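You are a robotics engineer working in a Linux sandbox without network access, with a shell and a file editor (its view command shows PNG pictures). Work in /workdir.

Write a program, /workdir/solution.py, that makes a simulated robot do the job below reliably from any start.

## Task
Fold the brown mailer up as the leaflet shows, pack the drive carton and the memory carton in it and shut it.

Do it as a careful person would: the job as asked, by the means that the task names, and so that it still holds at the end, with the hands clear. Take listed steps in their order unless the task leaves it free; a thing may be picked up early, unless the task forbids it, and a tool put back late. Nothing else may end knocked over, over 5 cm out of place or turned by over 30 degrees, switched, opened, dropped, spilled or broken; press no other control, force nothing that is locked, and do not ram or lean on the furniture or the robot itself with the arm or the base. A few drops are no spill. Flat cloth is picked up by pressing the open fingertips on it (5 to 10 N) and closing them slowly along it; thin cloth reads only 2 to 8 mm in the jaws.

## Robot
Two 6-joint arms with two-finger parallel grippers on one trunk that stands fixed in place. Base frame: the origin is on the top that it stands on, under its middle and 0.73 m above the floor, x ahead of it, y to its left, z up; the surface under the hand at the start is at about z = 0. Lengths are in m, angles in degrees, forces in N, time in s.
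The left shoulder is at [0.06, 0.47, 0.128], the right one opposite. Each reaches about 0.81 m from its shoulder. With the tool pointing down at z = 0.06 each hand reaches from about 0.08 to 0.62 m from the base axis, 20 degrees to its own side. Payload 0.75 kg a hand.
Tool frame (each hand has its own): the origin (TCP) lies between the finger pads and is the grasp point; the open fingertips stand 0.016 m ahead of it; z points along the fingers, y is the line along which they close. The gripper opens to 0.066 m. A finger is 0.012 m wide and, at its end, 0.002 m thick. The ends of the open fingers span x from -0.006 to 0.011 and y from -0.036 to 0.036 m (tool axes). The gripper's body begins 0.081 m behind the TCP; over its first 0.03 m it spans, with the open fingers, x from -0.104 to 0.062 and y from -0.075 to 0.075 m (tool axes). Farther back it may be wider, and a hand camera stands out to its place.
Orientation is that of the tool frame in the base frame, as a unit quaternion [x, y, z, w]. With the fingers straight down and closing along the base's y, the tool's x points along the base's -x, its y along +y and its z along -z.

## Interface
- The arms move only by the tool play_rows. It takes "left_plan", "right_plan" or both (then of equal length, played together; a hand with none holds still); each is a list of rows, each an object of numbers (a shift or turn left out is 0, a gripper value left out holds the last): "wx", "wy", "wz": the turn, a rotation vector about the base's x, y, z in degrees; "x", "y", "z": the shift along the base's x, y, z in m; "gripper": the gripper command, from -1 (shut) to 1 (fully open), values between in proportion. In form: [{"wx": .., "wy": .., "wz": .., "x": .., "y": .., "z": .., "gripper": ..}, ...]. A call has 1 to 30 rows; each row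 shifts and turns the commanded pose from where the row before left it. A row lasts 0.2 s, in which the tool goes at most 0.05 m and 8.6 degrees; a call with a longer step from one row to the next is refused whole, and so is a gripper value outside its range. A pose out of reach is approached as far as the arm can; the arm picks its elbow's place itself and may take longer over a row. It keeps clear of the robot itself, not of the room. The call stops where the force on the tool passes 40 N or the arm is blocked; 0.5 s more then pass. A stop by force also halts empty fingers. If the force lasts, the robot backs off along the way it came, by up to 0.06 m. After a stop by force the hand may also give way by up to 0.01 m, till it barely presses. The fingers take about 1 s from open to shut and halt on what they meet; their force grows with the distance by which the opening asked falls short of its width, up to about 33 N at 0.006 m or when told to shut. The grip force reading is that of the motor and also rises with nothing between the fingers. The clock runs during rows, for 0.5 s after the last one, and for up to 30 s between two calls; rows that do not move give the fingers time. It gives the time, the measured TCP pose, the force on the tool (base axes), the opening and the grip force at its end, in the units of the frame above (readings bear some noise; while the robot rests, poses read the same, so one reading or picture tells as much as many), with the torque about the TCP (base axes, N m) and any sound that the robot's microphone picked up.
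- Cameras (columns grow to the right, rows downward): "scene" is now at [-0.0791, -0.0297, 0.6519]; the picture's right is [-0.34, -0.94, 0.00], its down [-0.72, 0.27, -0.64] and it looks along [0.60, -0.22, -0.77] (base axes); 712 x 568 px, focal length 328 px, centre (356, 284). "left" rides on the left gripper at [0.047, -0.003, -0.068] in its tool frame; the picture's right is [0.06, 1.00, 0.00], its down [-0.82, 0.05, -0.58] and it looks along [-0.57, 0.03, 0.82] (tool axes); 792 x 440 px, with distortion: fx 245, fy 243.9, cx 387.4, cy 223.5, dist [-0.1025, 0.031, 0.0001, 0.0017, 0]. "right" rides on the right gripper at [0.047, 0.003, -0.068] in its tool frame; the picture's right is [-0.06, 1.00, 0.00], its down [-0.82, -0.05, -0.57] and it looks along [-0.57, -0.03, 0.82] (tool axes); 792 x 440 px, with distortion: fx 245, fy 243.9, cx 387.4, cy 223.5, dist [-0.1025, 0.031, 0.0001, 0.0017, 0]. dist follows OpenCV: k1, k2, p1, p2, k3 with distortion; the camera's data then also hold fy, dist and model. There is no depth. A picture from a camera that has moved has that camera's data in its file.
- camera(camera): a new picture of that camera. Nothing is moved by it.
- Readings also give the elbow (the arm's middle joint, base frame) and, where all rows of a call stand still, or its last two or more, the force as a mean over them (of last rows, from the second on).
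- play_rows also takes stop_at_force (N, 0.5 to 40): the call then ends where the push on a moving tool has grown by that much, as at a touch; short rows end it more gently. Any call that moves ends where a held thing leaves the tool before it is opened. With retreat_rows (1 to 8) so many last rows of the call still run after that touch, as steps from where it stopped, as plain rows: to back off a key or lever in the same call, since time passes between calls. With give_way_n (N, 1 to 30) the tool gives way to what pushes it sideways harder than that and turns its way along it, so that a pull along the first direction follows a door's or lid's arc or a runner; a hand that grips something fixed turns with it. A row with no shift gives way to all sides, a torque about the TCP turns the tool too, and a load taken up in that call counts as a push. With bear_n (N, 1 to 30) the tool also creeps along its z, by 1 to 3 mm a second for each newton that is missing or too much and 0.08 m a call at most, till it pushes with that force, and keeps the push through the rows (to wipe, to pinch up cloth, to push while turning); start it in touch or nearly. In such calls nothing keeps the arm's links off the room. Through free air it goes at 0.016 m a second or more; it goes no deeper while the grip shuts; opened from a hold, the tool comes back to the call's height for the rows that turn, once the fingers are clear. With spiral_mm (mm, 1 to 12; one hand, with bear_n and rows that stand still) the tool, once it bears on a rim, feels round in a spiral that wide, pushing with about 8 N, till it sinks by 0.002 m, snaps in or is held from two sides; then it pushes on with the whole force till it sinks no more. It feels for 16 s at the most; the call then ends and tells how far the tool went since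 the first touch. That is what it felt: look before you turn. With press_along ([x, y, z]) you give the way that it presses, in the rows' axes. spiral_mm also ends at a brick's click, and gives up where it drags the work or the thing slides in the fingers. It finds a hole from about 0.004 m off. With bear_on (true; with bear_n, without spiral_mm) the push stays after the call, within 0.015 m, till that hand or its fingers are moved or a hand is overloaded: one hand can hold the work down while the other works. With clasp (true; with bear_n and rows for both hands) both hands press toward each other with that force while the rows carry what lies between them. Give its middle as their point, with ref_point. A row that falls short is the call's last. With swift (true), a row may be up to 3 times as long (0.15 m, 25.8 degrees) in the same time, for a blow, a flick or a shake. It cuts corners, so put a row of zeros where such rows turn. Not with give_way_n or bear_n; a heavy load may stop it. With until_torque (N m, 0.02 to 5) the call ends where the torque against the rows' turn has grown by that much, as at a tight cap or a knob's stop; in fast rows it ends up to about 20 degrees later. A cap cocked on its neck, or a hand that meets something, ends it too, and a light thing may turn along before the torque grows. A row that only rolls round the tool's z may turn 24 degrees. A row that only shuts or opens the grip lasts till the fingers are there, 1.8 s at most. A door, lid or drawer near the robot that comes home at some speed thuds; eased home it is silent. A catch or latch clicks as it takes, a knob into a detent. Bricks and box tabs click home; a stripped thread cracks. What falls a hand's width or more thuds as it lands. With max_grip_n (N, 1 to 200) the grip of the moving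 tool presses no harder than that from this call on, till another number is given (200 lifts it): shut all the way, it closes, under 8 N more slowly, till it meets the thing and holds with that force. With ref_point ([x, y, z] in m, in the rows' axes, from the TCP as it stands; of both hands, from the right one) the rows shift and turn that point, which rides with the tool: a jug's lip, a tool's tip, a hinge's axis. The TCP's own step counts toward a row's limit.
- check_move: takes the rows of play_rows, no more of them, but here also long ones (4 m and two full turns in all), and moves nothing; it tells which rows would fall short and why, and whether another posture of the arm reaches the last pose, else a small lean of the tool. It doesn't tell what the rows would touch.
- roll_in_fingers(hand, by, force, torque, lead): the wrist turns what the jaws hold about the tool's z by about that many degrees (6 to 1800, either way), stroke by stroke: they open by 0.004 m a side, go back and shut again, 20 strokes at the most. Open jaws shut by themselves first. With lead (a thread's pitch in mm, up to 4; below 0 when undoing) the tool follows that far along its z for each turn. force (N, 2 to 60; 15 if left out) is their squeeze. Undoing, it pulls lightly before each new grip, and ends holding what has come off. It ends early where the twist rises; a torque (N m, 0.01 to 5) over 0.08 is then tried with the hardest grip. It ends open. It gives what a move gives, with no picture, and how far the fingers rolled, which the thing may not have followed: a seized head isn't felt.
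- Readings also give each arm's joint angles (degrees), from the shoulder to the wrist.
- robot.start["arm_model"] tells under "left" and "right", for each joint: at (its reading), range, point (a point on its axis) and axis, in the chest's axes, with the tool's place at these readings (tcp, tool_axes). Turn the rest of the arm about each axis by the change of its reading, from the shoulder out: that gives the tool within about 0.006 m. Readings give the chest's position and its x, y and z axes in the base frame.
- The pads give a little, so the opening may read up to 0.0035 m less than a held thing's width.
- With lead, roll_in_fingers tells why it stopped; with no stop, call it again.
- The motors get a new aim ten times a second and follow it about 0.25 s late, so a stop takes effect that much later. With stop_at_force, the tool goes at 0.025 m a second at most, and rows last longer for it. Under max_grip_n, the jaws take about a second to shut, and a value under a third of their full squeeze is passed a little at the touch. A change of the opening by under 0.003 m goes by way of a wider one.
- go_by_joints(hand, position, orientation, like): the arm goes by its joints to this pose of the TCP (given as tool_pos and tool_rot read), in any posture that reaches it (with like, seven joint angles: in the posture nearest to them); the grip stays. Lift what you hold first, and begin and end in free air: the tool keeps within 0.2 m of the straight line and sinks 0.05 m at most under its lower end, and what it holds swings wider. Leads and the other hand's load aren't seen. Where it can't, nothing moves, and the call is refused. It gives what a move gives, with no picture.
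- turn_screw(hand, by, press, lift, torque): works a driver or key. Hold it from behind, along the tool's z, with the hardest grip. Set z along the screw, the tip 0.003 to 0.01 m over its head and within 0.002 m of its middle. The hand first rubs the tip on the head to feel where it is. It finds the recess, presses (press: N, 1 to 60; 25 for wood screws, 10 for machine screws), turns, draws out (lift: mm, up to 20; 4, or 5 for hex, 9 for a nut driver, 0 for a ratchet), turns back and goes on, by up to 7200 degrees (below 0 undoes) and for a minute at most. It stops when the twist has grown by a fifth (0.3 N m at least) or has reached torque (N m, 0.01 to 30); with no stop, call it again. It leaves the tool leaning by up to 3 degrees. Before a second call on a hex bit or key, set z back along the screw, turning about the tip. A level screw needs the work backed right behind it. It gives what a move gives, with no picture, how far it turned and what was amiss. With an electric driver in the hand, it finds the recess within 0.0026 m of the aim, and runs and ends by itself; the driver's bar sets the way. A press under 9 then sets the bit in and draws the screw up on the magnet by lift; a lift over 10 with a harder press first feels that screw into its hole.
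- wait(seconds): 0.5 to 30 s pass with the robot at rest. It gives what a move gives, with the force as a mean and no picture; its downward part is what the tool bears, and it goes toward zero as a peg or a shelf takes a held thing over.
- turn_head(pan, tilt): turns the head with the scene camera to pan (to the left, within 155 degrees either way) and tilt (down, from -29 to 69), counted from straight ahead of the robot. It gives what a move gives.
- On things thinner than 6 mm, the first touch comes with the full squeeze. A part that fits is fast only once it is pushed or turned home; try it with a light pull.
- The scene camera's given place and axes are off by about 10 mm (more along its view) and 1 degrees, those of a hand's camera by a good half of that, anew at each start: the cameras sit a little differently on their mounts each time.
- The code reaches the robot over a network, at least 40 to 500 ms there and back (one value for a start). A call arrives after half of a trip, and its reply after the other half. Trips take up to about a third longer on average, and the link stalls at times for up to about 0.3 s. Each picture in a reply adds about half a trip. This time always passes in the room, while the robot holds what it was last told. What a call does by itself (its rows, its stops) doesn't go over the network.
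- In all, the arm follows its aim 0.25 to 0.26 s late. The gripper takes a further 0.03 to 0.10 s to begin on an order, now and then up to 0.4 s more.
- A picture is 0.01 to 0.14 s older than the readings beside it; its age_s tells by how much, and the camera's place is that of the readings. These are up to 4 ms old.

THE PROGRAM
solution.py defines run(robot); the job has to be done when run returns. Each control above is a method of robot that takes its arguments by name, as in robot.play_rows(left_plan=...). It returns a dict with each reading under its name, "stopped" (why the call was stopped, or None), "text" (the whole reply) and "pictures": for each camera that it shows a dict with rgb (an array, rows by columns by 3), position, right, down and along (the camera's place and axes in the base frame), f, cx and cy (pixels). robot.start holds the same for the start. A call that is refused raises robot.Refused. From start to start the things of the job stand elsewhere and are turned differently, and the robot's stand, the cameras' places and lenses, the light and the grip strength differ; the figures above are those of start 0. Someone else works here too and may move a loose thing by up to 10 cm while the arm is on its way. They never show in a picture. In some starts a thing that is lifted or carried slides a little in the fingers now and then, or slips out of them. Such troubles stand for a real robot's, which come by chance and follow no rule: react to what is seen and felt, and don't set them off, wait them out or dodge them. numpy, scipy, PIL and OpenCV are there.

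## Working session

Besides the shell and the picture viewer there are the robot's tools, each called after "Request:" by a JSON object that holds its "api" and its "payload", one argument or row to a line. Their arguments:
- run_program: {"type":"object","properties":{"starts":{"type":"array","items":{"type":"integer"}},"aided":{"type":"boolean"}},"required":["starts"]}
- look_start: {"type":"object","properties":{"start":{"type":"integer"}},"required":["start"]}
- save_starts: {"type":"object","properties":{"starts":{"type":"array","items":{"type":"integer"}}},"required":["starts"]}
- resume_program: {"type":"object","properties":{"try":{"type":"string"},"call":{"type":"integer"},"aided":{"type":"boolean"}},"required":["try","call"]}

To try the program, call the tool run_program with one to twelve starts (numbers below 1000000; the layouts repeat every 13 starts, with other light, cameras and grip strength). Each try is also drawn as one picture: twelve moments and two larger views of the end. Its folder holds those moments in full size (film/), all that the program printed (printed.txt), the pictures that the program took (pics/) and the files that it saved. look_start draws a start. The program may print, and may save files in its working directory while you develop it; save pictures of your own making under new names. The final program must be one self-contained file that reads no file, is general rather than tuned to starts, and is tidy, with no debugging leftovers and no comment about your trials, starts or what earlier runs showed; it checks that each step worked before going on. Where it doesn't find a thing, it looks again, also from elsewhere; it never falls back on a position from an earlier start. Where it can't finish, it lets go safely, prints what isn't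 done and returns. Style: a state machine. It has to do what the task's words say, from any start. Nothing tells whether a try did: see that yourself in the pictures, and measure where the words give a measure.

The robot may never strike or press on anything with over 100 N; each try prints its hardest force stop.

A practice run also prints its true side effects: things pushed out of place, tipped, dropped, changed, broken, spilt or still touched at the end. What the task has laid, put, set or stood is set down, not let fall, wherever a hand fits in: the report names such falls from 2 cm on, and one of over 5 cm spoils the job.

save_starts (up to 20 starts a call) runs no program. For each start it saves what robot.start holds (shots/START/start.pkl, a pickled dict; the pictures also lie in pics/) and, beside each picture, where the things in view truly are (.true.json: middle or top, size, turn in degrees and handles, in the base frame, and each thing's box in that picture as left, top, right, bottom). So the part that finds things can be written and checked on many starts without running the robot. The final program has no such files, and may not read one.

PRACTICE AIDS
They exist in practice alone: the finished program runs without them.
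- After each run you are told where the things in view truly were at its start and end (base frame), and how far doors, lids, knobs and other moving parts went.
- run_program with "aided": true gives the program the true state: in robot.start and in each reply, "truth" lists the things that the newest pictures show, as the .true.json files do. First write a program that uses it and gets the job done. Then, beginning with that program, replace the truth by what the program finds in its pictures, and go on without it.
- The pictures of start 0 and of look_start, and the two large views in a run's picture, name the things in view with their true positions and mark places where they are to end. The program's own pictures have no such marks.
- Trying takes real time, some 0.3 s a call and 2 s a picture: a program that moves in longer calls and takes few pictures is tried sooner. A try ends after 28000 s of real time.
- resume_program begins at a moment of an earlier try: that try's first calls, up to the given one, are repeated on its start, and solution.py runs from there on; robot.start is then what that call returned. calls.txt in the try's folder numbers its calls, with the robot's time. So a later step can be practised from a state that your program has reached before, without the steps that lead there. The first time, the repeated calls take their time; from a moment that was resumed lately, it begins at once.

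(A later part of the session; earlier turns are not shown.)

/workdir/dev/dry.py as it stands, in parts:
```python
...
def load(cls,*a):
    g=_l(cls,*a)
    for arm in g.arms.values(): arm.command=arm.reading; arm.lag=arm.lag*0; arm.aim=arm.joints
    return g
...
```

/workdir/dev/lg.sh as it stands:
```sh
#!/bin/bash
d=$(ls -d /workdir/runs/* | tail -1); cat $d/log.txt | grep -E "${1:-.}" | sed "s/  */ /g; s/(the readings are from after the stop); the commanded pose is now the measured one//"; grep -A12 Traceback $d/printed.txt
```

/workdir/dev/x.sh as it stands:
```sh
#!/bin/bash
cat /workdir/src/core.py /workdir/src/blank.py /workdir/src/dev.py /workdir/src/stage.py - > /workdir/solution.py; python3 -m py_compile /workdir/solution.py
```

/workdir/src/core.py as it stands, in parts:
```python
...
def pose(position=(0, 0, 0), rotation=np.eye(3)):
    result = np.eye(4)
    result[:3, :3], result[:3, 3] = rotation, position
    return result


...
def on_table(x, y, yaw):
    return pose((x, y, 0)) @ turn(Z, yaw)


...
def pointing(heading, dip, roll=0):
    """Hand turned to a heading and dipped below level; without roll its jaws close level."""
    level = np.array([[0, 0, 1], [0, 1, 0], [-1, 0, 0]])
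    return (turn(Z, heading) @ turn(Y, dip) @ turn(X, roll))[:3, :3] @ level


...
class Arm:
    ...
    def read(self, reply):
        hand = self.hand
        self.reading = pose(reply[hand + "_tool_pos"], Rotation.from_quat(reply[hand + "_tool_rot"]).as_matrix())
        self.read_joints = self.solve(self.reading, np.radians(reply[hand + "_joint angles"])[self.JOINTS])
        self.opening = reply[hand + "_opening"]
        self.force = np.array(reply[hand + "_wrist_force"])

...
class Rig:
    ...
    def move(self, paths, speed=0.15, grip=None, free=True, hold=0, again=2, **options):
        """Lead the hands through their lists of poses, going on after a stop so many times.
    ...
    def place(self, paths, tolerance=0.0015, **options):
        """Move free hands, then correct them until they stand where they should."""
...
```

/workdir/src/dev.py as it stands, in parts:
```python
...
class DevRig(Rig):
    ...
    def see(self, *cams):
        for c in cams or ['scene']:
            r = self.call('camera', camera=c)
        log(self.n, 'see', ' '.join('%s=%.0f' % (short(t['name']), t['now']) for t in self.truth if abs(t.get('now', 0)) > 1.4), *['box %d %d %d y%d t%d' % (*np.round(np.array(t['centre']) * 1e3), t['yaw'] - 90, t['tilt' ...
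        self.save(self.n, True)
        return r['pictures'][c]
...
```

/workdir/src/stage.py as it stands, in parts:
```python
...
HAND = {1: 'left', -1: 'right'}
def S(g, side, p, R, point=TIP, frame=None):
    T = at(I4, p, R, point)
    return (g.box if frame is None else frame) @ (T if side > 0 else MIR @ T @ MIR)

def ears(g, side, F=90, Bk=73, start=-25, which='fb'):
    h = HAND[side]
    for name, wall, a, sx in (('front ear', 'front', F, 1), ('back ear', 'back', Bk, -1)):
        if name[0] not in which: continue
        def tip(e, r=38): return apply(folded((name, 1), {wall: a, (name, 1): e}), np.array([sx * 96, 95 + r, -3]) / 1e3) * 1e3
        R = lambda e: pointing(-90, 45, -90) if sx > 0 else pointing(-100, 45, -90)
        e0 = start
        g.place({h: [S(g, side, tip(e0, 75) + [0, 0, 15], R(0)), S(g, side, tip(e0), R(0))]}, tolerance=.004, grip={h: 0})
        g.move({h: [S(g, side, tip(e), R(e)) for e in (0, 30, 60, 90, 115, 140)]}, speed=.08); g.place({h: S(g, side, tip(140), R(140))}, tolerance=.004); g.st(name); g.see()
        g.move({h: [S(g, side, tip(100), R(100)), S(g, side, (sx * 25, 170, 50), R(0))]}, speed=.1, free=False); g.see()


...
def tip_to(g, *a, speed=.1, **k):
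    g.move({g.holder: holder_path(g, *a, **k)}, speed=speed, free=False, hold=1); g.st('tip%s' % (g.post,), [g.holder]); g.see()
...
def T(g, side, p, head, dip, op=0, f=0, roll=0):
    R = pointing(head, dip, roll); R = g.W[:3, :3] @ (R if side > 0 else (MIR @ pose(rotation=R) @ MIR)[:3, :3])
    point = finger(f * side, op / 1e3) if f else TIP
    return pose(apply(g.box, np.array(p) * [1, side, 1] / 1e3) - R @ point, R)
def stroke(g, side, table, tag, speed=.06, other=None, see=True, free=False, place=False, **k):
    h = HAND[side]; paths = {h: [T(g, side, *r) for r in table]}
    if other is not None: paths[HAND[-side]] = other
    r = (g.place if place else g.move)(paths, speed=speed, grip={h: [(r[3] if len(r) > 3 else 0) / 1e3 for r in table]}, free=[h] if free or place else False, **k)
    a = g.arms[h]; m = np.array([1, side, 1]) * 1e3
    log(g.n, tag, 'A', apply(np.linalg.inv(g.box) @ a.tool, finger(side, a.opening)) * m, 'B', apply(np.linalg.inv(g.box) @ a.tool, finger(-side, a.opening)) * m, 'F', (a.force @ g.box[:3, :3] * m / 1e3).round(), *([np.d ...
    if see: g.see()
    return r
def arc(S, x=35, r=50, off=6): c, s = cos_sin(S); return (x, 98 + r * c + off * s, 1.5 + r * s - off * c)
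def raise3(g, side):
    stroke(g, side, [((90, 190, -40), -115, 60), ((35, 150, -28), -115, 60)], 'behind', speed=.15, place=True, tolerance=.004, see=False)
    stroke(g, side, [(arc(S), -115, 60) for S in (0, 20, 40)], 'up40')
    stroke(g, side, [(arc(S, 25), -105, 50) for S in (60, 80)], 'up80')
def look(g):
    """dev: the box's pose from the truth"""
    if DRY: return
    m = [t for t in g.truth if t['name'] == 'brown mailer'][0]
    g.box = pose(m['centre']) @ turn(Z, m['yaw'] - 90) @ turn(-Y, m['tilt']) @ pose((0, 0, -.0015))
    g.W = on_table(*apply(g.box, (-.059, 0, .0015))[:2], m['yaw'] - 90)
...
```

```bash
cd /workdir; dev/lg.sh | sed 's/l.fe=46//'
```

```text
134 in A [-17.4 101. 12.4] B [-17.3 75. 12.4] F [ -2. -23. -0.]
135 see r.in=65 r.S=89 r.top=97 r.fe=90 F=88  B=91 box 375 76 62 y5 t92
136 !! stopped in row 4 (right hand): the held thing left the tool; the commanded pose is now the measured one []
137 !! ['heard: click, click']
137 draw A [-17.3 107.6 15.7] B [-17.1 90.5 15.2] F [ 5. 17. 4.]
138 see r.in=99 r.S=90 r.top=80 r.fe=90 F=87  B=91 Lid=2 box 372 72 63 y4 t93
139 draw A [-20.8 107.6 24. ] B [-20.8 94. 23.5] F [ -6. -17. -5.]
140 see r.in=99 r.S=90 r.top=81 r.fe=90 F=87  B=91 Lid=2 box 370 70 63 y4 t93
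141 see r.in=99 r.S=90 r.top=81 r.fe=90 F=87  B=91 Lid=2 box 370 70 63 y4 t93
142 shut L [60.7 42.2 12.9] e [12.9 6.8 -6.4] F [ 1 -1 1] o2.0 R [ -20.4 -100.8 25.1] e [-2.4 -6. -6.9] F [ 0 10 -4] o8.7
143 see r.in=100 r.S=90 r.top=80 r.fe=90 F=87  B=91 Lid=2 box 369 70 63 y4 t93
144 open L [60.5 42.8 12.4] e [12.7 7.4 -6.9] F [1 0 1] o2.0 R [ -21.2 -101.8 25.5] e [-3.2 -7. -6.5] F [-6 14 -3] o19.8
146 see r.in=99 r.S=90 r.top=80 r.fe=90 F=87  B=91 Lid=2 box 370 71 63 y4 t93
```

```bash
cd /workdir
cat >> src/stage.py <<'E'
def take_over(g, side):
    h, o = HAND[side], HAND[-side]
    stroke(g, side, [((-10, 94.5, 14), 0, 30, 24)], 'astride', place=True, see=False); g.move({}, grip={h: 0}, hold=5)
    g.move({}, grip={o: .04}, hold=3); g.see(); look(g)
    g.held = np.linalg.inv(g.box) @ g.arms[h].tool; g.holder = h; g.post = (90, 90, 0)
    g.move({o: g.arms[o].goal @ pose((0, 0, -.08))}, speed=.08); g.move({o: T(g, -side, (90, 170, 110), -40, 55)}, grip={o: 0})
E
dev/x.sh <<'E'
def run(robot):
    g=DevRig.load(robot,57,146); look(g); take_over(g,-1)
    tip_to(g,0,W=on_table(.25,.04,0)); ears(g,1,Bk=90)
E
python3 dev/dry.py v | cut -c1-150 | sed 's/F \[[^]]*\]//'
```

```text
147 WARN gap 7 L.d405/R.rail row 0/2
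147 astride A [-10.  107.5  14. ] B [-10.   81.5  14. ]  [ 76.  34.  92. -72.  61. 118.]
148 WARN gap 8 L.d405/R.rail row 0/5
149 WARN gap 8 L.d405/R.rail row 0/3
150 WARN gap 18 L.d405/R.wrist row 0/5
152 tip(0, 90, 0) r [49 47 60 24 94 46]
155 front ear l [ 36  16 119  70  37 -19] r [49 47 60 24 94 46]
159 back ear l [ 41  12 125  70  40 -24] r [49 47 60 24 94 46]
```

Request:
{"api": "resume_program", "payload": {
  "try": "runs/057_start8",
  "call": 146,
  "aided": true
}}

```text
start 8: the program ran to its end; ended at 231 s after 29 calls; force stops 1, the hardest at 40 N; side effects: mailer left side is still touched; mailer left inner is still touched; picture: runs/058_start8/film.png
truly, at the start (base frame, m): brown mailer middle [0.331, 0.002, 0.002], turned 82.0 degrees; drive carton middle [0.315, -0.391, 0.013], turned 81.0 degrees; brown mailer inside top [0.327, 0.003, 0.003], turned 82.0 degrees; memory carton middle [0.216, -0.375, 0.013], turned 81.0 degrees; order tray middle [0.266, -0.383, 0.006], turned 81.0 degrees; brown mailer right inner wall middle [0.357, 0.2, 0.002], turned to 0.0 degrees (shut 90.0, open 0.0); brown mailer left inner wall middle [0.304, -0.195, 0.002], turned to 0.0 degrees (shut 90.0, open 0.0); brown mailer left wall top middle [0.309, -0.161, 0.002], turned to 0.0 degrees (shut 90.0, open 0.0); brown mailer right wall top middle [0.353, 0.166, 0.002], turned to 0.0 degrees (shut 90.0, open 0.0); brown mailer left outer wall middle [0.313, -0.127, 0.002], turned to -0.0 degrees (shut 90.0, open 0.0); brown mailer right outer wall middle [0.348, 0.131, 0.002], turned to -0.0 degrees (shut 90.0, open 0.0); brown mailer left front ear middle [0.403, -0.13, 0.002], turned to -0.0 degrees (shut 90.0, open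 0.0); brown mailer right front ear middle [0.435, 0.11, 0.002], turned to -0.0 degrees (shut 90.0, open 0.0); brown mailer right back ear middle [0.259, 0.134, 0.002], turned to 0.0 degrees (shut 90.0, open 0.0); brown mailer left back ear middle [0.226, -0.106, 0.002], turned to 0.0 degrees (shut 90.0, open 0.0)
truly, at the end (base frame, m): brown mailer middle [0.338, 0.02, 0.003], turned 88.0 degrees; drive carton middle [0.315, -0.391, 0.013], turned 81.0 degrees; brown mailer inside top [0.334, 0.02, 0.004], turned 88.0 degrees; memory carton middle [0.216, -0.375, 0.013], turned 81.0 degrees; brown mailer left outer wall middle [0.334, -0.078, 0.035], turned to 90.3 degrees (shut 90.0, open 0.0); brown mailer left inner wall middle [0.335, -0.072, 0.036], turned to 99.3 degrees (shut 90.0, open 0.0); brown mailer left front ear middle [0.37, -0.077, 0.035], turned to 89.8 degrees (shut 90.0, open 0.0); brown mailer left wall top middle [0.335, -0.075, 0.066], turned to 81.1 degrees (shut 90.0, open 0.0); brown mailer right inner wall middle [0.346, 0.219, 0.003], turned to -0.0 degrees (shut 90.0, open 0.0); brown mailer right wall top middle [0.345, 0.184, 0.003], turned to -0.0 degrees (shut 90.0, open 0.0); brown mailer right back ear middle [0.308, 0.127, 0.033], turned to 64.8 degrees (shut 90.0, open 0.0); brown mailer right outer wall middle [0.343, 0.15, 0.003], turned to 0.2 degrees (shut 90.0, open 0.0); brown mailer right lid wing middle [0.298, 0.131, 0.124], turned to 20.0 degrees (shut 90.0, open 0.0); brown mailer left lid wing middle [0.281, -0.088, 0.125], turned to 0.3 degrees (shut 90.0, open 0.0); brown mailer back wall middle [0.28, 0.022, 0.036], turned to 91.2 degrees (shut 90.0, open 0.0); brown mailer front wall middle [0.4, 0.017, 0.033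], turned to 84.9 degrees (shut 90.0, open 0.0)
truly, parts that move: brown mailer right inner wall turns from 90 (shut) to 0 (open) degrees: 0 at the start, 0 to 0 on the way, -0 at the end; brown mailer left inner wall turns from 90 (shut) to 0 (open) degrees: 0 at the start, 0 to 101.5 on the way, 99.3 at the end; brown mailer left wall top turns from 90 (shut) to 0 (open) degrees: 0 at the start, 0 to 97.4 on the way, 81.1 at the end; brown mailer right wall top turns from 90 (shut) to 0 (open) degrees: 0 at the start, 0 to 0 on the way, -0 at the end; brown mailer left outer wall turns from 90 (shut) to 0 (open) degrees: -0 at the start, -0 to 90.4 on the way, 90.3 at the end; brown mailer right outer wall turns from 90 (shut) to 0 (open) degrees: -0 at the start, -0 to 1.2 on the way, 0.2 at the end; brown mailer left front ear turns from 90 (shut) to 0 (open) degrees: -0 at the start, -0 to 90 on the way, 89.8 at the end; brown mailer right front ear turns from 90 (shut) to 0 (open) degrees: -0 at the start, -0 to 137.2 on the way, 70 at the end
```

```bash
cd /workdir; dev/lg.sh; python3 dev/m.py - 3 1.4 s-6~:130,80,530,340
```

```text
148 astride A [-10.9 108. 14.3] B [-10.8 81.3 14.3] F [ -8. -19. -5.]
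151 see r.S=90 r.in=99 r.fe=90 r.top=81 F=87 l.fe=46 B=91 box 371 71 63 y4 t93
154 tip(0, 90, 0) R [ -7.1 -92.8 21.6] e [3.1 2.9 6.9] F [-19 -21 -1] o8.5
155 see r.S=90 r.in=99 r.fe=90 r.top=81 B=91 F=87 box 315 43 7 y-1 t1
162 front ear L [32.2 67.2 39.4] e [ 1.1 -1.6 0.9] F [-8 6 4] o0.1 R [ -4.9 -93. 21.5] e [5.4 2.8 6.9] F [-5 -7 0] o8.5
163 see r.S=90 r.in=99 l.fe=137 r.fe=90 r.top=81 F=86 B=91 box 318 42 7 y-2 t1
165 see r.S=90 r.in=99 r.fe=90 r.top=81 l.fe=70 B=91 F=85 box 318 42 7 y-2 t1
169 !! stopped in row 1 (left hand): the force on the tool passed its limit at 40 N  []
172 back ear L [-31. 68.6 36.2] e [ 0.1 -0.2 -2.3] F [-4 7 -6] o0.1 R [ 20.7 -122.6 15.1] e [ 30.9 -26.9 0.5] F [ 5 -4 1] o9.0
173 see r.S=90 r.in=99 l.be=102 r.fe=90 r.top=81 l.lid wing=43 l.fe=70 B=91 box 337 15 5 y2 t2
175 see r.S=90 r.in=99 r.fe=90 r.top=81 l.be=65 l.lid wing=20 B=91 F=85 box 338 20 3 y-2 t1
(1680, 728)
```

View /workdir/pics/a.png

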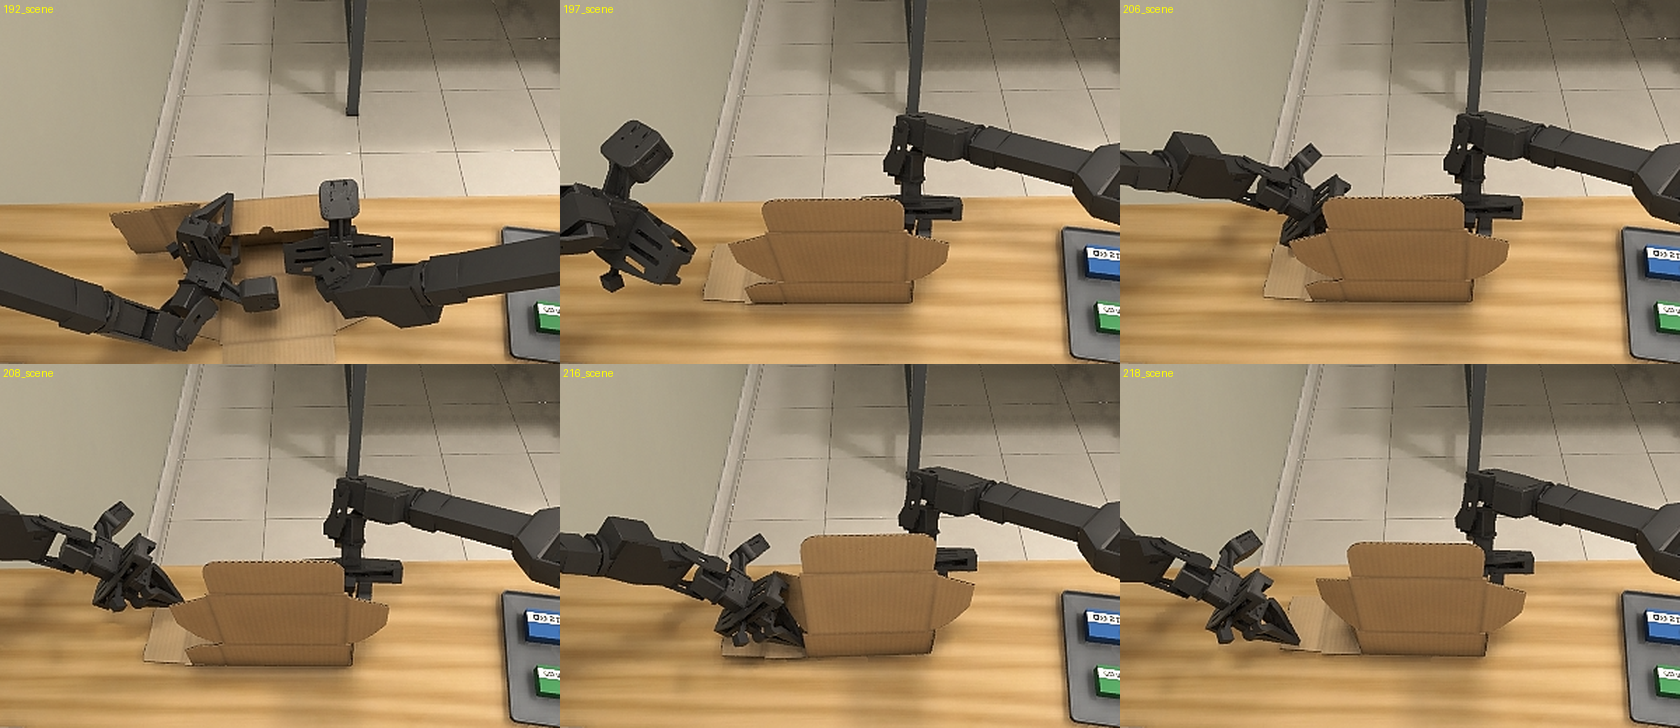

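```bash
cd /workdir; python3 - <<'E'
s=open('/workdir/src/stage.py').read()
s=s.replace("else pointing(-100, 45, -90)","else pointing(-100 - (Bk > 70) * 25 * np.clip(e / 90, 0, 1), 42, -90)").replace("(0, 30, 60, 90, 115, 140)]}, speed=.08); g.place({h: S(g, side, tip(140), R(140))}","(0, 30, 60, 90, 120, 150)]}, speed=.08); g.place({h: S(g, side, tip(150), R(150))}")
i=s.index("def raise3"); j=s.index("def look")
s=s[:i]+'''def raise3(g, side):
    stroke(g, side, [((100, 220, 40), -100, 60), ((100, 220, -30), -115, 60), ((35, 200, -25), -115, 60)], 'behind', speed=.15, place=True, tolerance=.004, see=False)
    stroke(g, side, [(arc(S, 38, 100), -115, 60) for S in (0, 20)], 'up20')
    stroke(g, side, [(arc(S, 38, 100), -115, 60) for S in (40,)], 'up40')
    stroke(g, side, [(arc(S, 35, r), -105, 50) for S, r in ((60, 95), (85, 85))], 'up85')
'''+s[j:]
open('/workdir/src/stage.py','w').write(s)
E
dev/x.sh <<'E'
def run(robot):
    g=DevRig.load(robot,58,165); look(g); ears(g,1,F=86,Bk=91,which='bf'); g.move({'left': S(g,1,(40,250,120),pointing(-90,70))})
    g.W=on_table(.25,.04,0); tip_to(g,86,lift=-4,W=on_table(.34,.04,0)); look(g); raise3(g,1)
E
python3 dev/dry.py | cut -c1-150 | sed 's/F \[[^]]*\]//'
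```

```text
ok
```

Request:
{"api": "resume_program", "payload": {
  "try": "runs/058_start8",
  "call": 165,
  "aided": true
}}

```text
start 8: the program ran to its end; ended at 258 s after 29 calls; force stops 0; side effects: mailer right roll is still touched; mailer left side is still touched; mailer left inner is still touched; picture: runs/059_start8/film.png
truly, at the start (base frame, m): brown mailer middle [0.331, 0.002, 0.002], turned 82.0 degrees; drive carton middle [0.315, -0.391, 0.013], turned 81.0 degrees; brown mailer inside top [0.327, 0.003, 0.003], turned 82.0 degrees; memory carton middle [0.216, -0.375, 0.013], turned 81.0 degrees; order tray middle [0.266, -0.383, 0.006], turned 81.0 degrees; brown mailer right inner wall middle [0.357, 0.2, 0.002], turned to 0.0 degrees (shut 90.0, open 0.0); brown mailer left inner wall middle [0.304, -0.195, 0.002], turned to 0.0 degrees (shut 90.0, open 0.0); brown mailer left wall top middle [0.309, -0.161, 0.002], turned to 0.0 degrees (shut 90.0, open 0.0); brown mailer right wall top middle [0.353, 0.166, 0.002], turned to 0.0 degrees (shut 90.0, open 0.0); brown mailer left outer wall middle [0.313, -0.127, 0.002], turned to -0.0 degrees (shut 90.0, open 0.0); brown mailer right outer wall middle [0.348, 0.131, 0.002], turned to -0.0 degrees (shut 90.0, open 0.0); brown mailer left front ear middle [0.403, -0.13, 0.002], turned to -0.0 degrees (shut 90.0, open 0.0); brown mailer right front ear middle [0.435, 0.11, 0.002], turned to -0.0 degrees (shut 90.0, open 0.0); brown mailer right back ear middle [0.259, 0.134, 0.002], turned to 0.0 degrees (shut 90.0, open 0.0); brown mailer left back ear middle [0.226, -0.106, 0.002], turned to 0.0 degrees (shut 90.0, open 0.0)
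truly, at the end (base frame, m): brown mailer middle [0.337, 0.038, 0.062], turned 94.0 degrees; drive carton middle [0.315, -0.391, 0.013], turned 81.0 degrees; brown mailer inside top [0.335, 0.038, 0.058], turned 94.0 degrees; memory carton middle [0.216, -0.375, 0.013], turned 81.0 degrees; brown mailer left outer wall middle [0.312, -0.062, 0.062], turned to 90.3 degrees (shut 90.0, open 0.0); brown mailer left inner wall middle [0.31, -0.056, 0.062], turned to 99.7 degrees (shut 90.0, open 0.0); brown mailer left front ear middle [0.313, -0.06, 0.099], turned to 89.9 degrees (shut 90.0, open 0.0); brown mailer left wall top middle [0.28, -0.06, 0.064], turned to 80.6 degrees (shut 90.0, open 0.0); brown mailer right front ear middle [0.3, 0.131, 0.103], turned to 87.2 degrees (shut 90.0, open 0.0); brown mailer right wall top middle [0.265, 0.146, 0.069], turned to 2.2 degrees (shut 90.0, open 0.0); brown mailer right inner wall middle [0.231, 0.15, 0.071], turned to 1.5 degrees (shut 90.0, open 0.0); brown mailer right outer wall middle [0.299, 0.141, 0.067], turned to 77.1 degrees (shut 90.0, open 0.0); brown mailer right back ear middle [0.299, 0.132, 0.034], turned to 88.9 degrees (shut 90.0, open 0.0); brown mailer back wall middle [0.302, 0.037, 0.006], turned to 90.9 degrees (shut 90.0, open 0.0); brown mailer left lid wing middle [0.22, -0.079, 0.011], turned to 0.3 degrees (shut 90.0, open 0.0); brown mailer front wall middle [0.31, 0.035, 0.127], turned to 83.4 degrees (shut 90.0, open 0.0)
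truly, parts that move: brown mailer right inner wall turns from 90 (shut) to 0 (open) degrees: 0 at the start, 0 to 4.9 on the way, 1.5 at the end; brown mailer left inner wall turns from 90 (shut) to 0 (open) degrees: 0 at the start, 0 to 99.7 on the way, 99.7 at the end; brown mailer left wall top turns from 90 (shut) to 0 (open) degrees: 0 at the start, 0 to 81.9 on the way, 80.6 at the end; brown mailer right wall top turns from 90 (shut) to 0 (open) degrees: 0 at the start, 0 to 6.9 on the way, 2.2 at the end; brown mailer left outer wall turns from 90 (shut) to 0 (open) degrees: -0 at the start, -0 to 90.3 on the way, 90.3 at the end; brown mailer right outer wall turns from 90 (shut) to 0 (open) degrees: -0 at the start, -0 to 77.1 on the way, 77.1 at the end; brown mailer left front ear turns from 90 (shut) to 0 (open) degrees: -0 at the start, -0 to 89.9 on the way, 89.9 at the end; brown mailer right front ear turns from 90 (shut) to 0 (open) degrees: -0 at the start, -0 to 155.5 on the way, 87.2 at the end
```

```bash
cd /workdir; dev/lg.sh | sed 's/r\.[a-zA-Z]*=[0-9]* //g'
```

```text
172 front ear L [40.4 64. 40.2] e [ 1.6 -0.3 0.2] F [-6 7 4] o0.1 R [ -9.8 -95.8 15.7] e [5.9 2.6 6.4] F [-3 -5 0] o8.4
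173 see l.fe=156 F=84 B=91 box 319 42 6 y-2 t1
175 see l.fe=81 B=91 F=84 box 319 42 6 y-2 t1
180 back ear L [-36.4 66.4 37. ] e [-1. 2. -1.1] F [11 -8 -7] o0.1 R [-11.2 -95.6 14.9] e [4.4 2.8 5.5] F [-2 -3 1] o8.4
181 see l.be=146 l.fe=81 B=91 F=84 box 316 43 6 y-1 t1
183 see l.be=86 l.fe=70 B=91 F=84 box 317 42 5 y-2 t1
185 tip(86, 90, -4) R [ -4.3 -96.7 13.9] e [ 5.9 -1. -0.7] F [ 5 4 -1] o8.4
186 see B=91 F=84 l.fe=70 l.be=86 box 345 39 63 y1 t85
188 behind A [ 36.9 198. -27.2] B [ 36.8 198.9 -25.3] F [-3. 5. 12.]
189 up20 A [ 41.3 195.5 28.8] B [ 41.2 196.4 30.6] F [ 0. -5. -14.]
190 see l.in=2 l.top=4 l.S=12 l.fe=70 B=91 F=84 l.be=86 box 340 39 61 y2 t85
191 up40 A [ 42.8 181.7 58.6] B [ 42.6 182.6 60.5] F [ 1. -4. -14.]
192 see l.in=5 l.top=7 l.fe=70 l.S=25 B=91 F=84 l.be=86 box 337 39 61 y4 t86
193 up85 A [ 39.7 116.8 82.4] B [ 39.5 117.3 84.4] F [-1. 9. 7.]
194 see l.fe=87 l.top=2 l.in=2 l.S=77 l.be=89 B=91 F=83 box 337 38 62 y4 t86
```

```bash
cd /workdir && ls && ls src dev runs | head -120
```

```text
__pycache__
dev
pics
runs
shots
solution.py
src
start0
dev:
an1.py
cal1.py
cal2.py
cal2_011_start10.pkl
cal2_011_start8.pkl
cal3.py
cal_011_start10.pkl
cal_011_start8.pkl
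dry.py
fit0.py
fit1.py
fr1.pkl
fr1.py
fr2.py
gen_cal.py
geo.py
kin.py
lg.sh
lib0.py
m.py
mk.sh
mos.npy
opt.py
rect.py
stiff.py
tips.py
x.sh

runs:
002_start0
003_start0
004_start0
005_start8
006_start8
007_start8
008_start8
009_start8
010_start8
011_start10
011_start8
012_start8
013_start8
014_start8
015_start8
016_start8
017_start8
018_start8
019_start8
020_start8
021_start8
022_start8
023_start8
024_start8
025_start8
026_start8
027_start8
028_start8
029_start8
030_start8
031_start8
032_start8
033_start8
034_start8
035_start8
036_start8
037_start8
038_start8
039_start8
040_start8
041_start8
042_start8
043_start8
044_start8
045_start8
046_start8
047_start8
048_start8
049_start8
050_start8
051_start8
052_start8
053_start8
054_start8
055_start8
056_start8
057_start8
058_start8
059_start8

src:
blank.py
core.py
dev.py
stage.py
stage_old.py
```

```bash
cd /workdir && cat src/core.py src/blank.py
```

```text
"""Folds a flat mailer into a box, packs two cartons in it and shuts it, with two arms."""
import re

import cv2
import numpy as np
from scipy.ndimage import map_coordinates
from scipy.optimize import least_squares
from scipy.spatial.transform import Rotation

HANDS = ("left", "right")
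X, Y, Z = np.eye(3)


class Failed(Exception):
    """A step did not do what it should."""


# ---------------------------------------------------------------- poses (4 x 4 matrices)

def spin(vector):
    """Rotation matrix of a rotation vector in radians."""
    return cv2.Rodrigues(np.asarray(vector, float))[0]


def spin_of(matrix):
    return Rotation.from_matrix(matrix).as_rotvec()


def pose(position=(0, 0, 0), rotation=np.eye(3)):
    result = np.eye(4)
    result[:3, :3], result[:3, 3] = rotation, position
    return result


def turn(axis, degrees, point=(0, 0, 0)):
    """Turn about an axis through a point."""
    rotation = spin(np.radians(degrees) * np.asarray(axis, float))
    return pose(point - rotation @ point, rotation)


def apply(frame, points):
    return np.asarray(points, float) @ frame[:3, :3].T + frame[:3, 3]


def yaw_of(frame):
    return np.degrees(np.arctan2(frame[1, 0], frame[0, 0]))


def on_table(x, y, yaw):
    return pose((x, y, 0)) @ turn(Z, yaw)


def cos_sin(degrees):
    return np.cos(np.radians(degrees)), np.sin(np.radians(degrees))


def pointing(heading, dip, roll=0):
    """Hand turned to a heading and dipped below level; without roll its jaws close level."""
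    level = np.array([[0, 0, 1], [0, 1, 0], [-1, 0, 0]])
    return (turn(Z, heading) @ turn(Y, dip) @ turn(X, roll))[:3, :3] @ level


def between(a, b, share, point):
    """Pose on the way from a to b, along which the given tool point runs straight."""
    rotation = spin(share * spin_of(b[:3, :3] @ a[:3, :3].T)) @ a[:3, :3]
    return pose(apply(a, point) * (1 - share) + apply(b, point) * share - rotation @ point, rotation)


# ---------------------------------------------------------------- arms

TIP = np.array([0.003, 0, 0.016])
OPEN = 0.066


def jaws(opening):
    """The gripper command for an opening."""
    return float(np.clip(2 * opening / OPEN - 1, -1, 1))


class Arm:
    """Kinematics of one arm, with the errors of its readings and the lag of its soft joints."""
    JOINTS = [0, 1, 3, 4, 5, 6]
    FRICTION = np.radians([0.15, 0.8, 0.65, 0.25, 0.3, 0.15])

    def __init__(self, hand, start):
        model, self.hand = start["arm_model"][hand], hand
        chest = pose(start["chest position"], np.transpose(start["chest axes"]))
        axes = np.array(model["axis"], float)[self.JOINTS] @ chest[:3, :3].T
        self.axes = axes / np.linalg.norm(axes, axis=1)[:, None]
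        self.points = apply(chest, np.array(model["point"])[self.JOINTS])
        self.zero = np.radians(model["at"])[self.JOINTS]
        self.range = np.radians(model["range"])[self.JOINTS]
        self.rest = chest @ pose(model["tcp"], Rotation.from_matrix(np.transpose(model["tool_axes"])).as_matrix())
        self.offset = np.zeros(6)       # true joint angles less the read ones
        self.lag = np.zeros(6)          # read joint angles less the commanded ones, friction aside
        self.sense = np.zeros(6)        # the way each joint last turned
        self.read(start)
        self.command = self.reading
        self.aim = self.joints

    def chain(self, joints):
        """Tool pose and Jacobian."""
        frame, axes, points = np.eye(4), [], []
        for axis, point, angle in zip(self.axes, self.points, joints - self.zero):
            axes.append(frame[:3, :3] @ axis)
            points.append(apply(frame, point))
            frame = frame @ turn(axis, np.degrees(angle), point)
        frame = frame @ self.rest
        return frame, np.c_[np.cross(axes, frame[:3, 3] - points), axes].T

    def solve(self, goal, joints):
        """Joint angles near the given ones that bring the tool to the goal."""
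        for _ in range(30):
            frame, jacobian = self.chain(joints)
            error = np.r_[goal[:3, 3] - frame[:3, 3], spin_of(goal[:3, :3] @ frame[:3, :3].T)]
            if np.abs(error).max() < 2e-5:
                break
            step = np.linalg.solve(jacobian.T @ jacobian + 1e-5 * np.eye(6), jacobian.T @ error)
            joints = np.clip(joints + step / max(1, np.abs(step).max() / 0.4), *self.range.T)
        return joints

    def read(self, reply):
        hand = self.hand
        self.reading = pose(reply[hand + "_tool_pos"], Rotation.from_quat(reply[hand + "_tool_rot"]).as_matrix())
        self.read_joints = self.solve(self.reading, np.radians(reply[hand + "_joint angles"])[self.JOINTS])
        self.opening = reply[hand + "_opening"]
        self.force = np.array(reply[hand + "_wrist_force"])

    @property
    def joints(self):
        return self.read_joints + self.offset

    @property
    def tool(self):
        return self.chain(self.joints)[0]

    @property
    def goal(self):
        return self.chain(self.aim)[0]

    def learn_lag(self):
        """Take the present shortfall of a free hand as the lag to be made up for."""
        commanded = self.solve(self.command, self.read_joints)
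        self.lag = self.read_joints - commanded + self.FRICTION * self.sense
        self.aim = self.joints

    def row_to(self, goal, haste):
        """The next row of a plan: it leads the goal by the lag and the friction."""
        joints = self.solve(goal, self.aim)
        self.sense = np.clip(self.sense + np.clip((joints - self.aim) / np.radians(0.12), -haste, haste), -1, 1)
        self.aim = joints
        command = self.chain(joints - self.offset - self.lag + self.FRICTION * self.sense)[0]
        shift = command[:3, 3] - self.command[:3, 3]
        twist = np.degrees(spin_of(command[:3, :3] @ self.command[:3, :3].T))
        shift /= max(1, np.linalg.norm(shift) / 0.049)
        twist /= max(1, np.linalg.norm(twist) / 8.5)
        self.command = pose(self.command[:3, 3] + shift, spin(np.radians(twist)) @ self.command[:3, :3])
        return dict(zip(("x", "y", "z", "wx", "wy", "wz"), map(float, np.r_[shift, twist])))


class Rig:
    """Both arms, moved in true coordinates."""

    def __init__(self, robot):
        self.robot = robot
        self.arms = {hand: Arm(hand, robot.start) for hand in HANDS}
        self.reply = robot.start

    def call(self, name, **arguments):
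        reply = getattr(self.robot, name)(**arguments)
        if "left_tool_pos" in reply:
            self.reply = reply
            for arm in self.arms.values():
                arm.read(reply)
        return reply

    def plan(self, paths, speed, grip, hold):
        """Rows that lead the hands through their poses in step, and the pose that each row is bound for."""
        last = {hand: self.arms[hand].goal for hand in paths}
        plans, bound = {hand: [] for hand in {*paths, *grip}}, []
        opening = {hand: self.arms[hand].opening for hand in grip}
        for index in range(max(map(len, paths.values()), default=0)):
            goals = {hand: path[min(index, len(path) - 1)] for hand, path in paths.items()}
            shift = max(np.linalg.norm(apply(goals[hand], TIP) - apply(last[hand], TIP)) for hand in paths)
            twist = max(np.linalg.norm(spin_of(goals[hand][:3, :3] @ last[hand][:3, :3].T)) for hand in paths)
            count = int(max(shift / (0.2 * speed), np.degrees(twist) / min(6.5, 2 + 40 * speed))) + 1
            for step in range(1, count + 1):
                bound.append(index)
                for hand in paths:
                    goal = between(last[hand], goals[hand], step / count, TIP)
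                    plans[hand].append(self.arms[hand].row_to(goal, haste=40 * speed))
                    if isinstance(grip.get(hand), list):
                        opening[hand] += (grip[hand][min(index, len(grip[hand]) - 1)] - opening[hand]) / (count + 1 - step)
                        plans[hand][-1]["gripper"] = jaws(opening[hand])
            last = goals
        bound += [bound[-1] if bound else 0] * max(hold, not bound)
        for hand, plan in plans.items():
            plan += [{"x": 0.0} for _ in range(len(bound) - len(plan))]
            if hand in grip and not isinstance(grip[hand], list):
                plan[0]["gripper"] = jaws(grip[hand])
        return plans, bound

    def move(self, paths, speed=0.15, grip=None, free=True, hold=0, again=2, **options):
        """Lead the hands through their lists of poses, going on after a stop so many times.

        Returns why it was stopped for good, or None."""
        grip = grip or {}
        paths = {hand: list(path) if isinstance(path, list) else [path] for hand, path in paths.items()}
        for hand in paths:
            if free is True or hand in (free or ()):
                self.arms[hand].learn_lag()
        plans, bound = self.plan(paths, speed, grip, hold)
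        for first in range(0, len(bound), 30):
            rows = {hand + "_plan": plan[first:first + 30] for hand, plan in plans.items()}
            reply = self.call("play_rows", **rows, **options)
            stopped = reply["stopped"] or ("out of reach" if "out of reach" in reply["text"] else None)
            if not stopped:
                continue
            for hand in plans:
                arm = self.arms[hand]
                arm.command, arm.aim = arm.reading, arm.joints
            row = re.search(r"row (\d+)", stopped)
            if not again or not row:
                return stopped
            index = bound[min(first + int(row[1]), len(bound)) - 1]
            paths = {hand: path[min(index, len(path) - 1):] for hand, path in paths.items()}
            grip = {hand: value[min(index, len(value) - 1):] if isinstance(value, list) else value for hand, value in grip.items()}
            return self.move(paths, 0.7 * speed, grip, False, hold, again - 1, **options)
        return None

    def miss(self, hand, goal):
        return np.linalg.norm(apply(goal, TIP) - apply(self.arms[hand].tool, TIP))

    def place(self, paths, tolerance=0.0015, **options):
        """Move free hands, then correct them until they stand where they should."""
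        stopped = self.move(paths, **options)
        goals = {hand: path[-1] if isinstance(path, list) else path for hand, path in paths.items()}
        for _ in range(4):
            off = {hand: goal for hand, goal in goals.items() if self.miss(hand, goal) > tolerance}
            if stopped or not off:
                break
            stopped = self.move(off)
        return stopped


# ---------------------------------------------------------------- the mailer
# Box frame: origin under the middle of the floor, x toward the front wall, y to the left; mm.
# A side is +1 (left) or -1 (right).

def rectangle(x0, x1, y0, y1):
    return [(x0, y0), (x1, y0), (x1, y1), (x0, y1)]


def panels():
    """Each panel of the flat blank: the panel it hangs on, its crease's axis and place, its outline."""
    table = {
        "floor": (None, X, (0, 0), rectangle(-59, 59, -98, 98)),
        "front": ("floor", -Y, (59, 0), rectangle(59, 122, -95, 95)),
        "back": ("floor", Y, (-59, 0), rectangle(-122, -59, -95, 95)),
        "lid": ("back", Y, (-122, 0), rectangle(-236.3, -122, -86.8, 86.8)),
        "flap": ("lid", Y, (-236.3, 0), rectangle(-294, -236.3, -82, 82)),
    }
    ear = [(62, 95), (120, 95), (120, 124), (105, 149), (62, 149)]
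    wing = [(-124, 86.8), (-124, 92), (-132, 111), (-147, 127), (-168, 141), (-212, 141), (-230, 88)]
    for side in (1, -1):
        for name, parent, crease, outline in (
                ("front ear", "front", 95, ear),
                ("back ear", "back", 95, [(-x, y) for x, y in ear]),
                ("wing", "lid", 86.8, wing),
                ("outer", "floor", 98, rectangle(-59, 59, 98, 161)),
                ("top", ("outer", side), 161, rectangle(-57, 57, 161, 168)),
                ("inner", ("top", side), 168, [(-56, 168), (56, 168), (54, 230), (-54, 230)])):
            table[name, side] = (parent, side * X, (0, side * crease), [(x, side * y) for x, y in outline])
    return table


PANELS = panels()


def folded(name, angles):
    """Carries a panel from the flat blank to where the creases' angles put it (in m)."""
    parent, axis, crease, _ = PANELS[name]
    own = turn(axis, angles.get(name, 0), np.array([*crease, 1.5]) / 1000)
    return own if parent is None else folded(parent, angles) @ own
```

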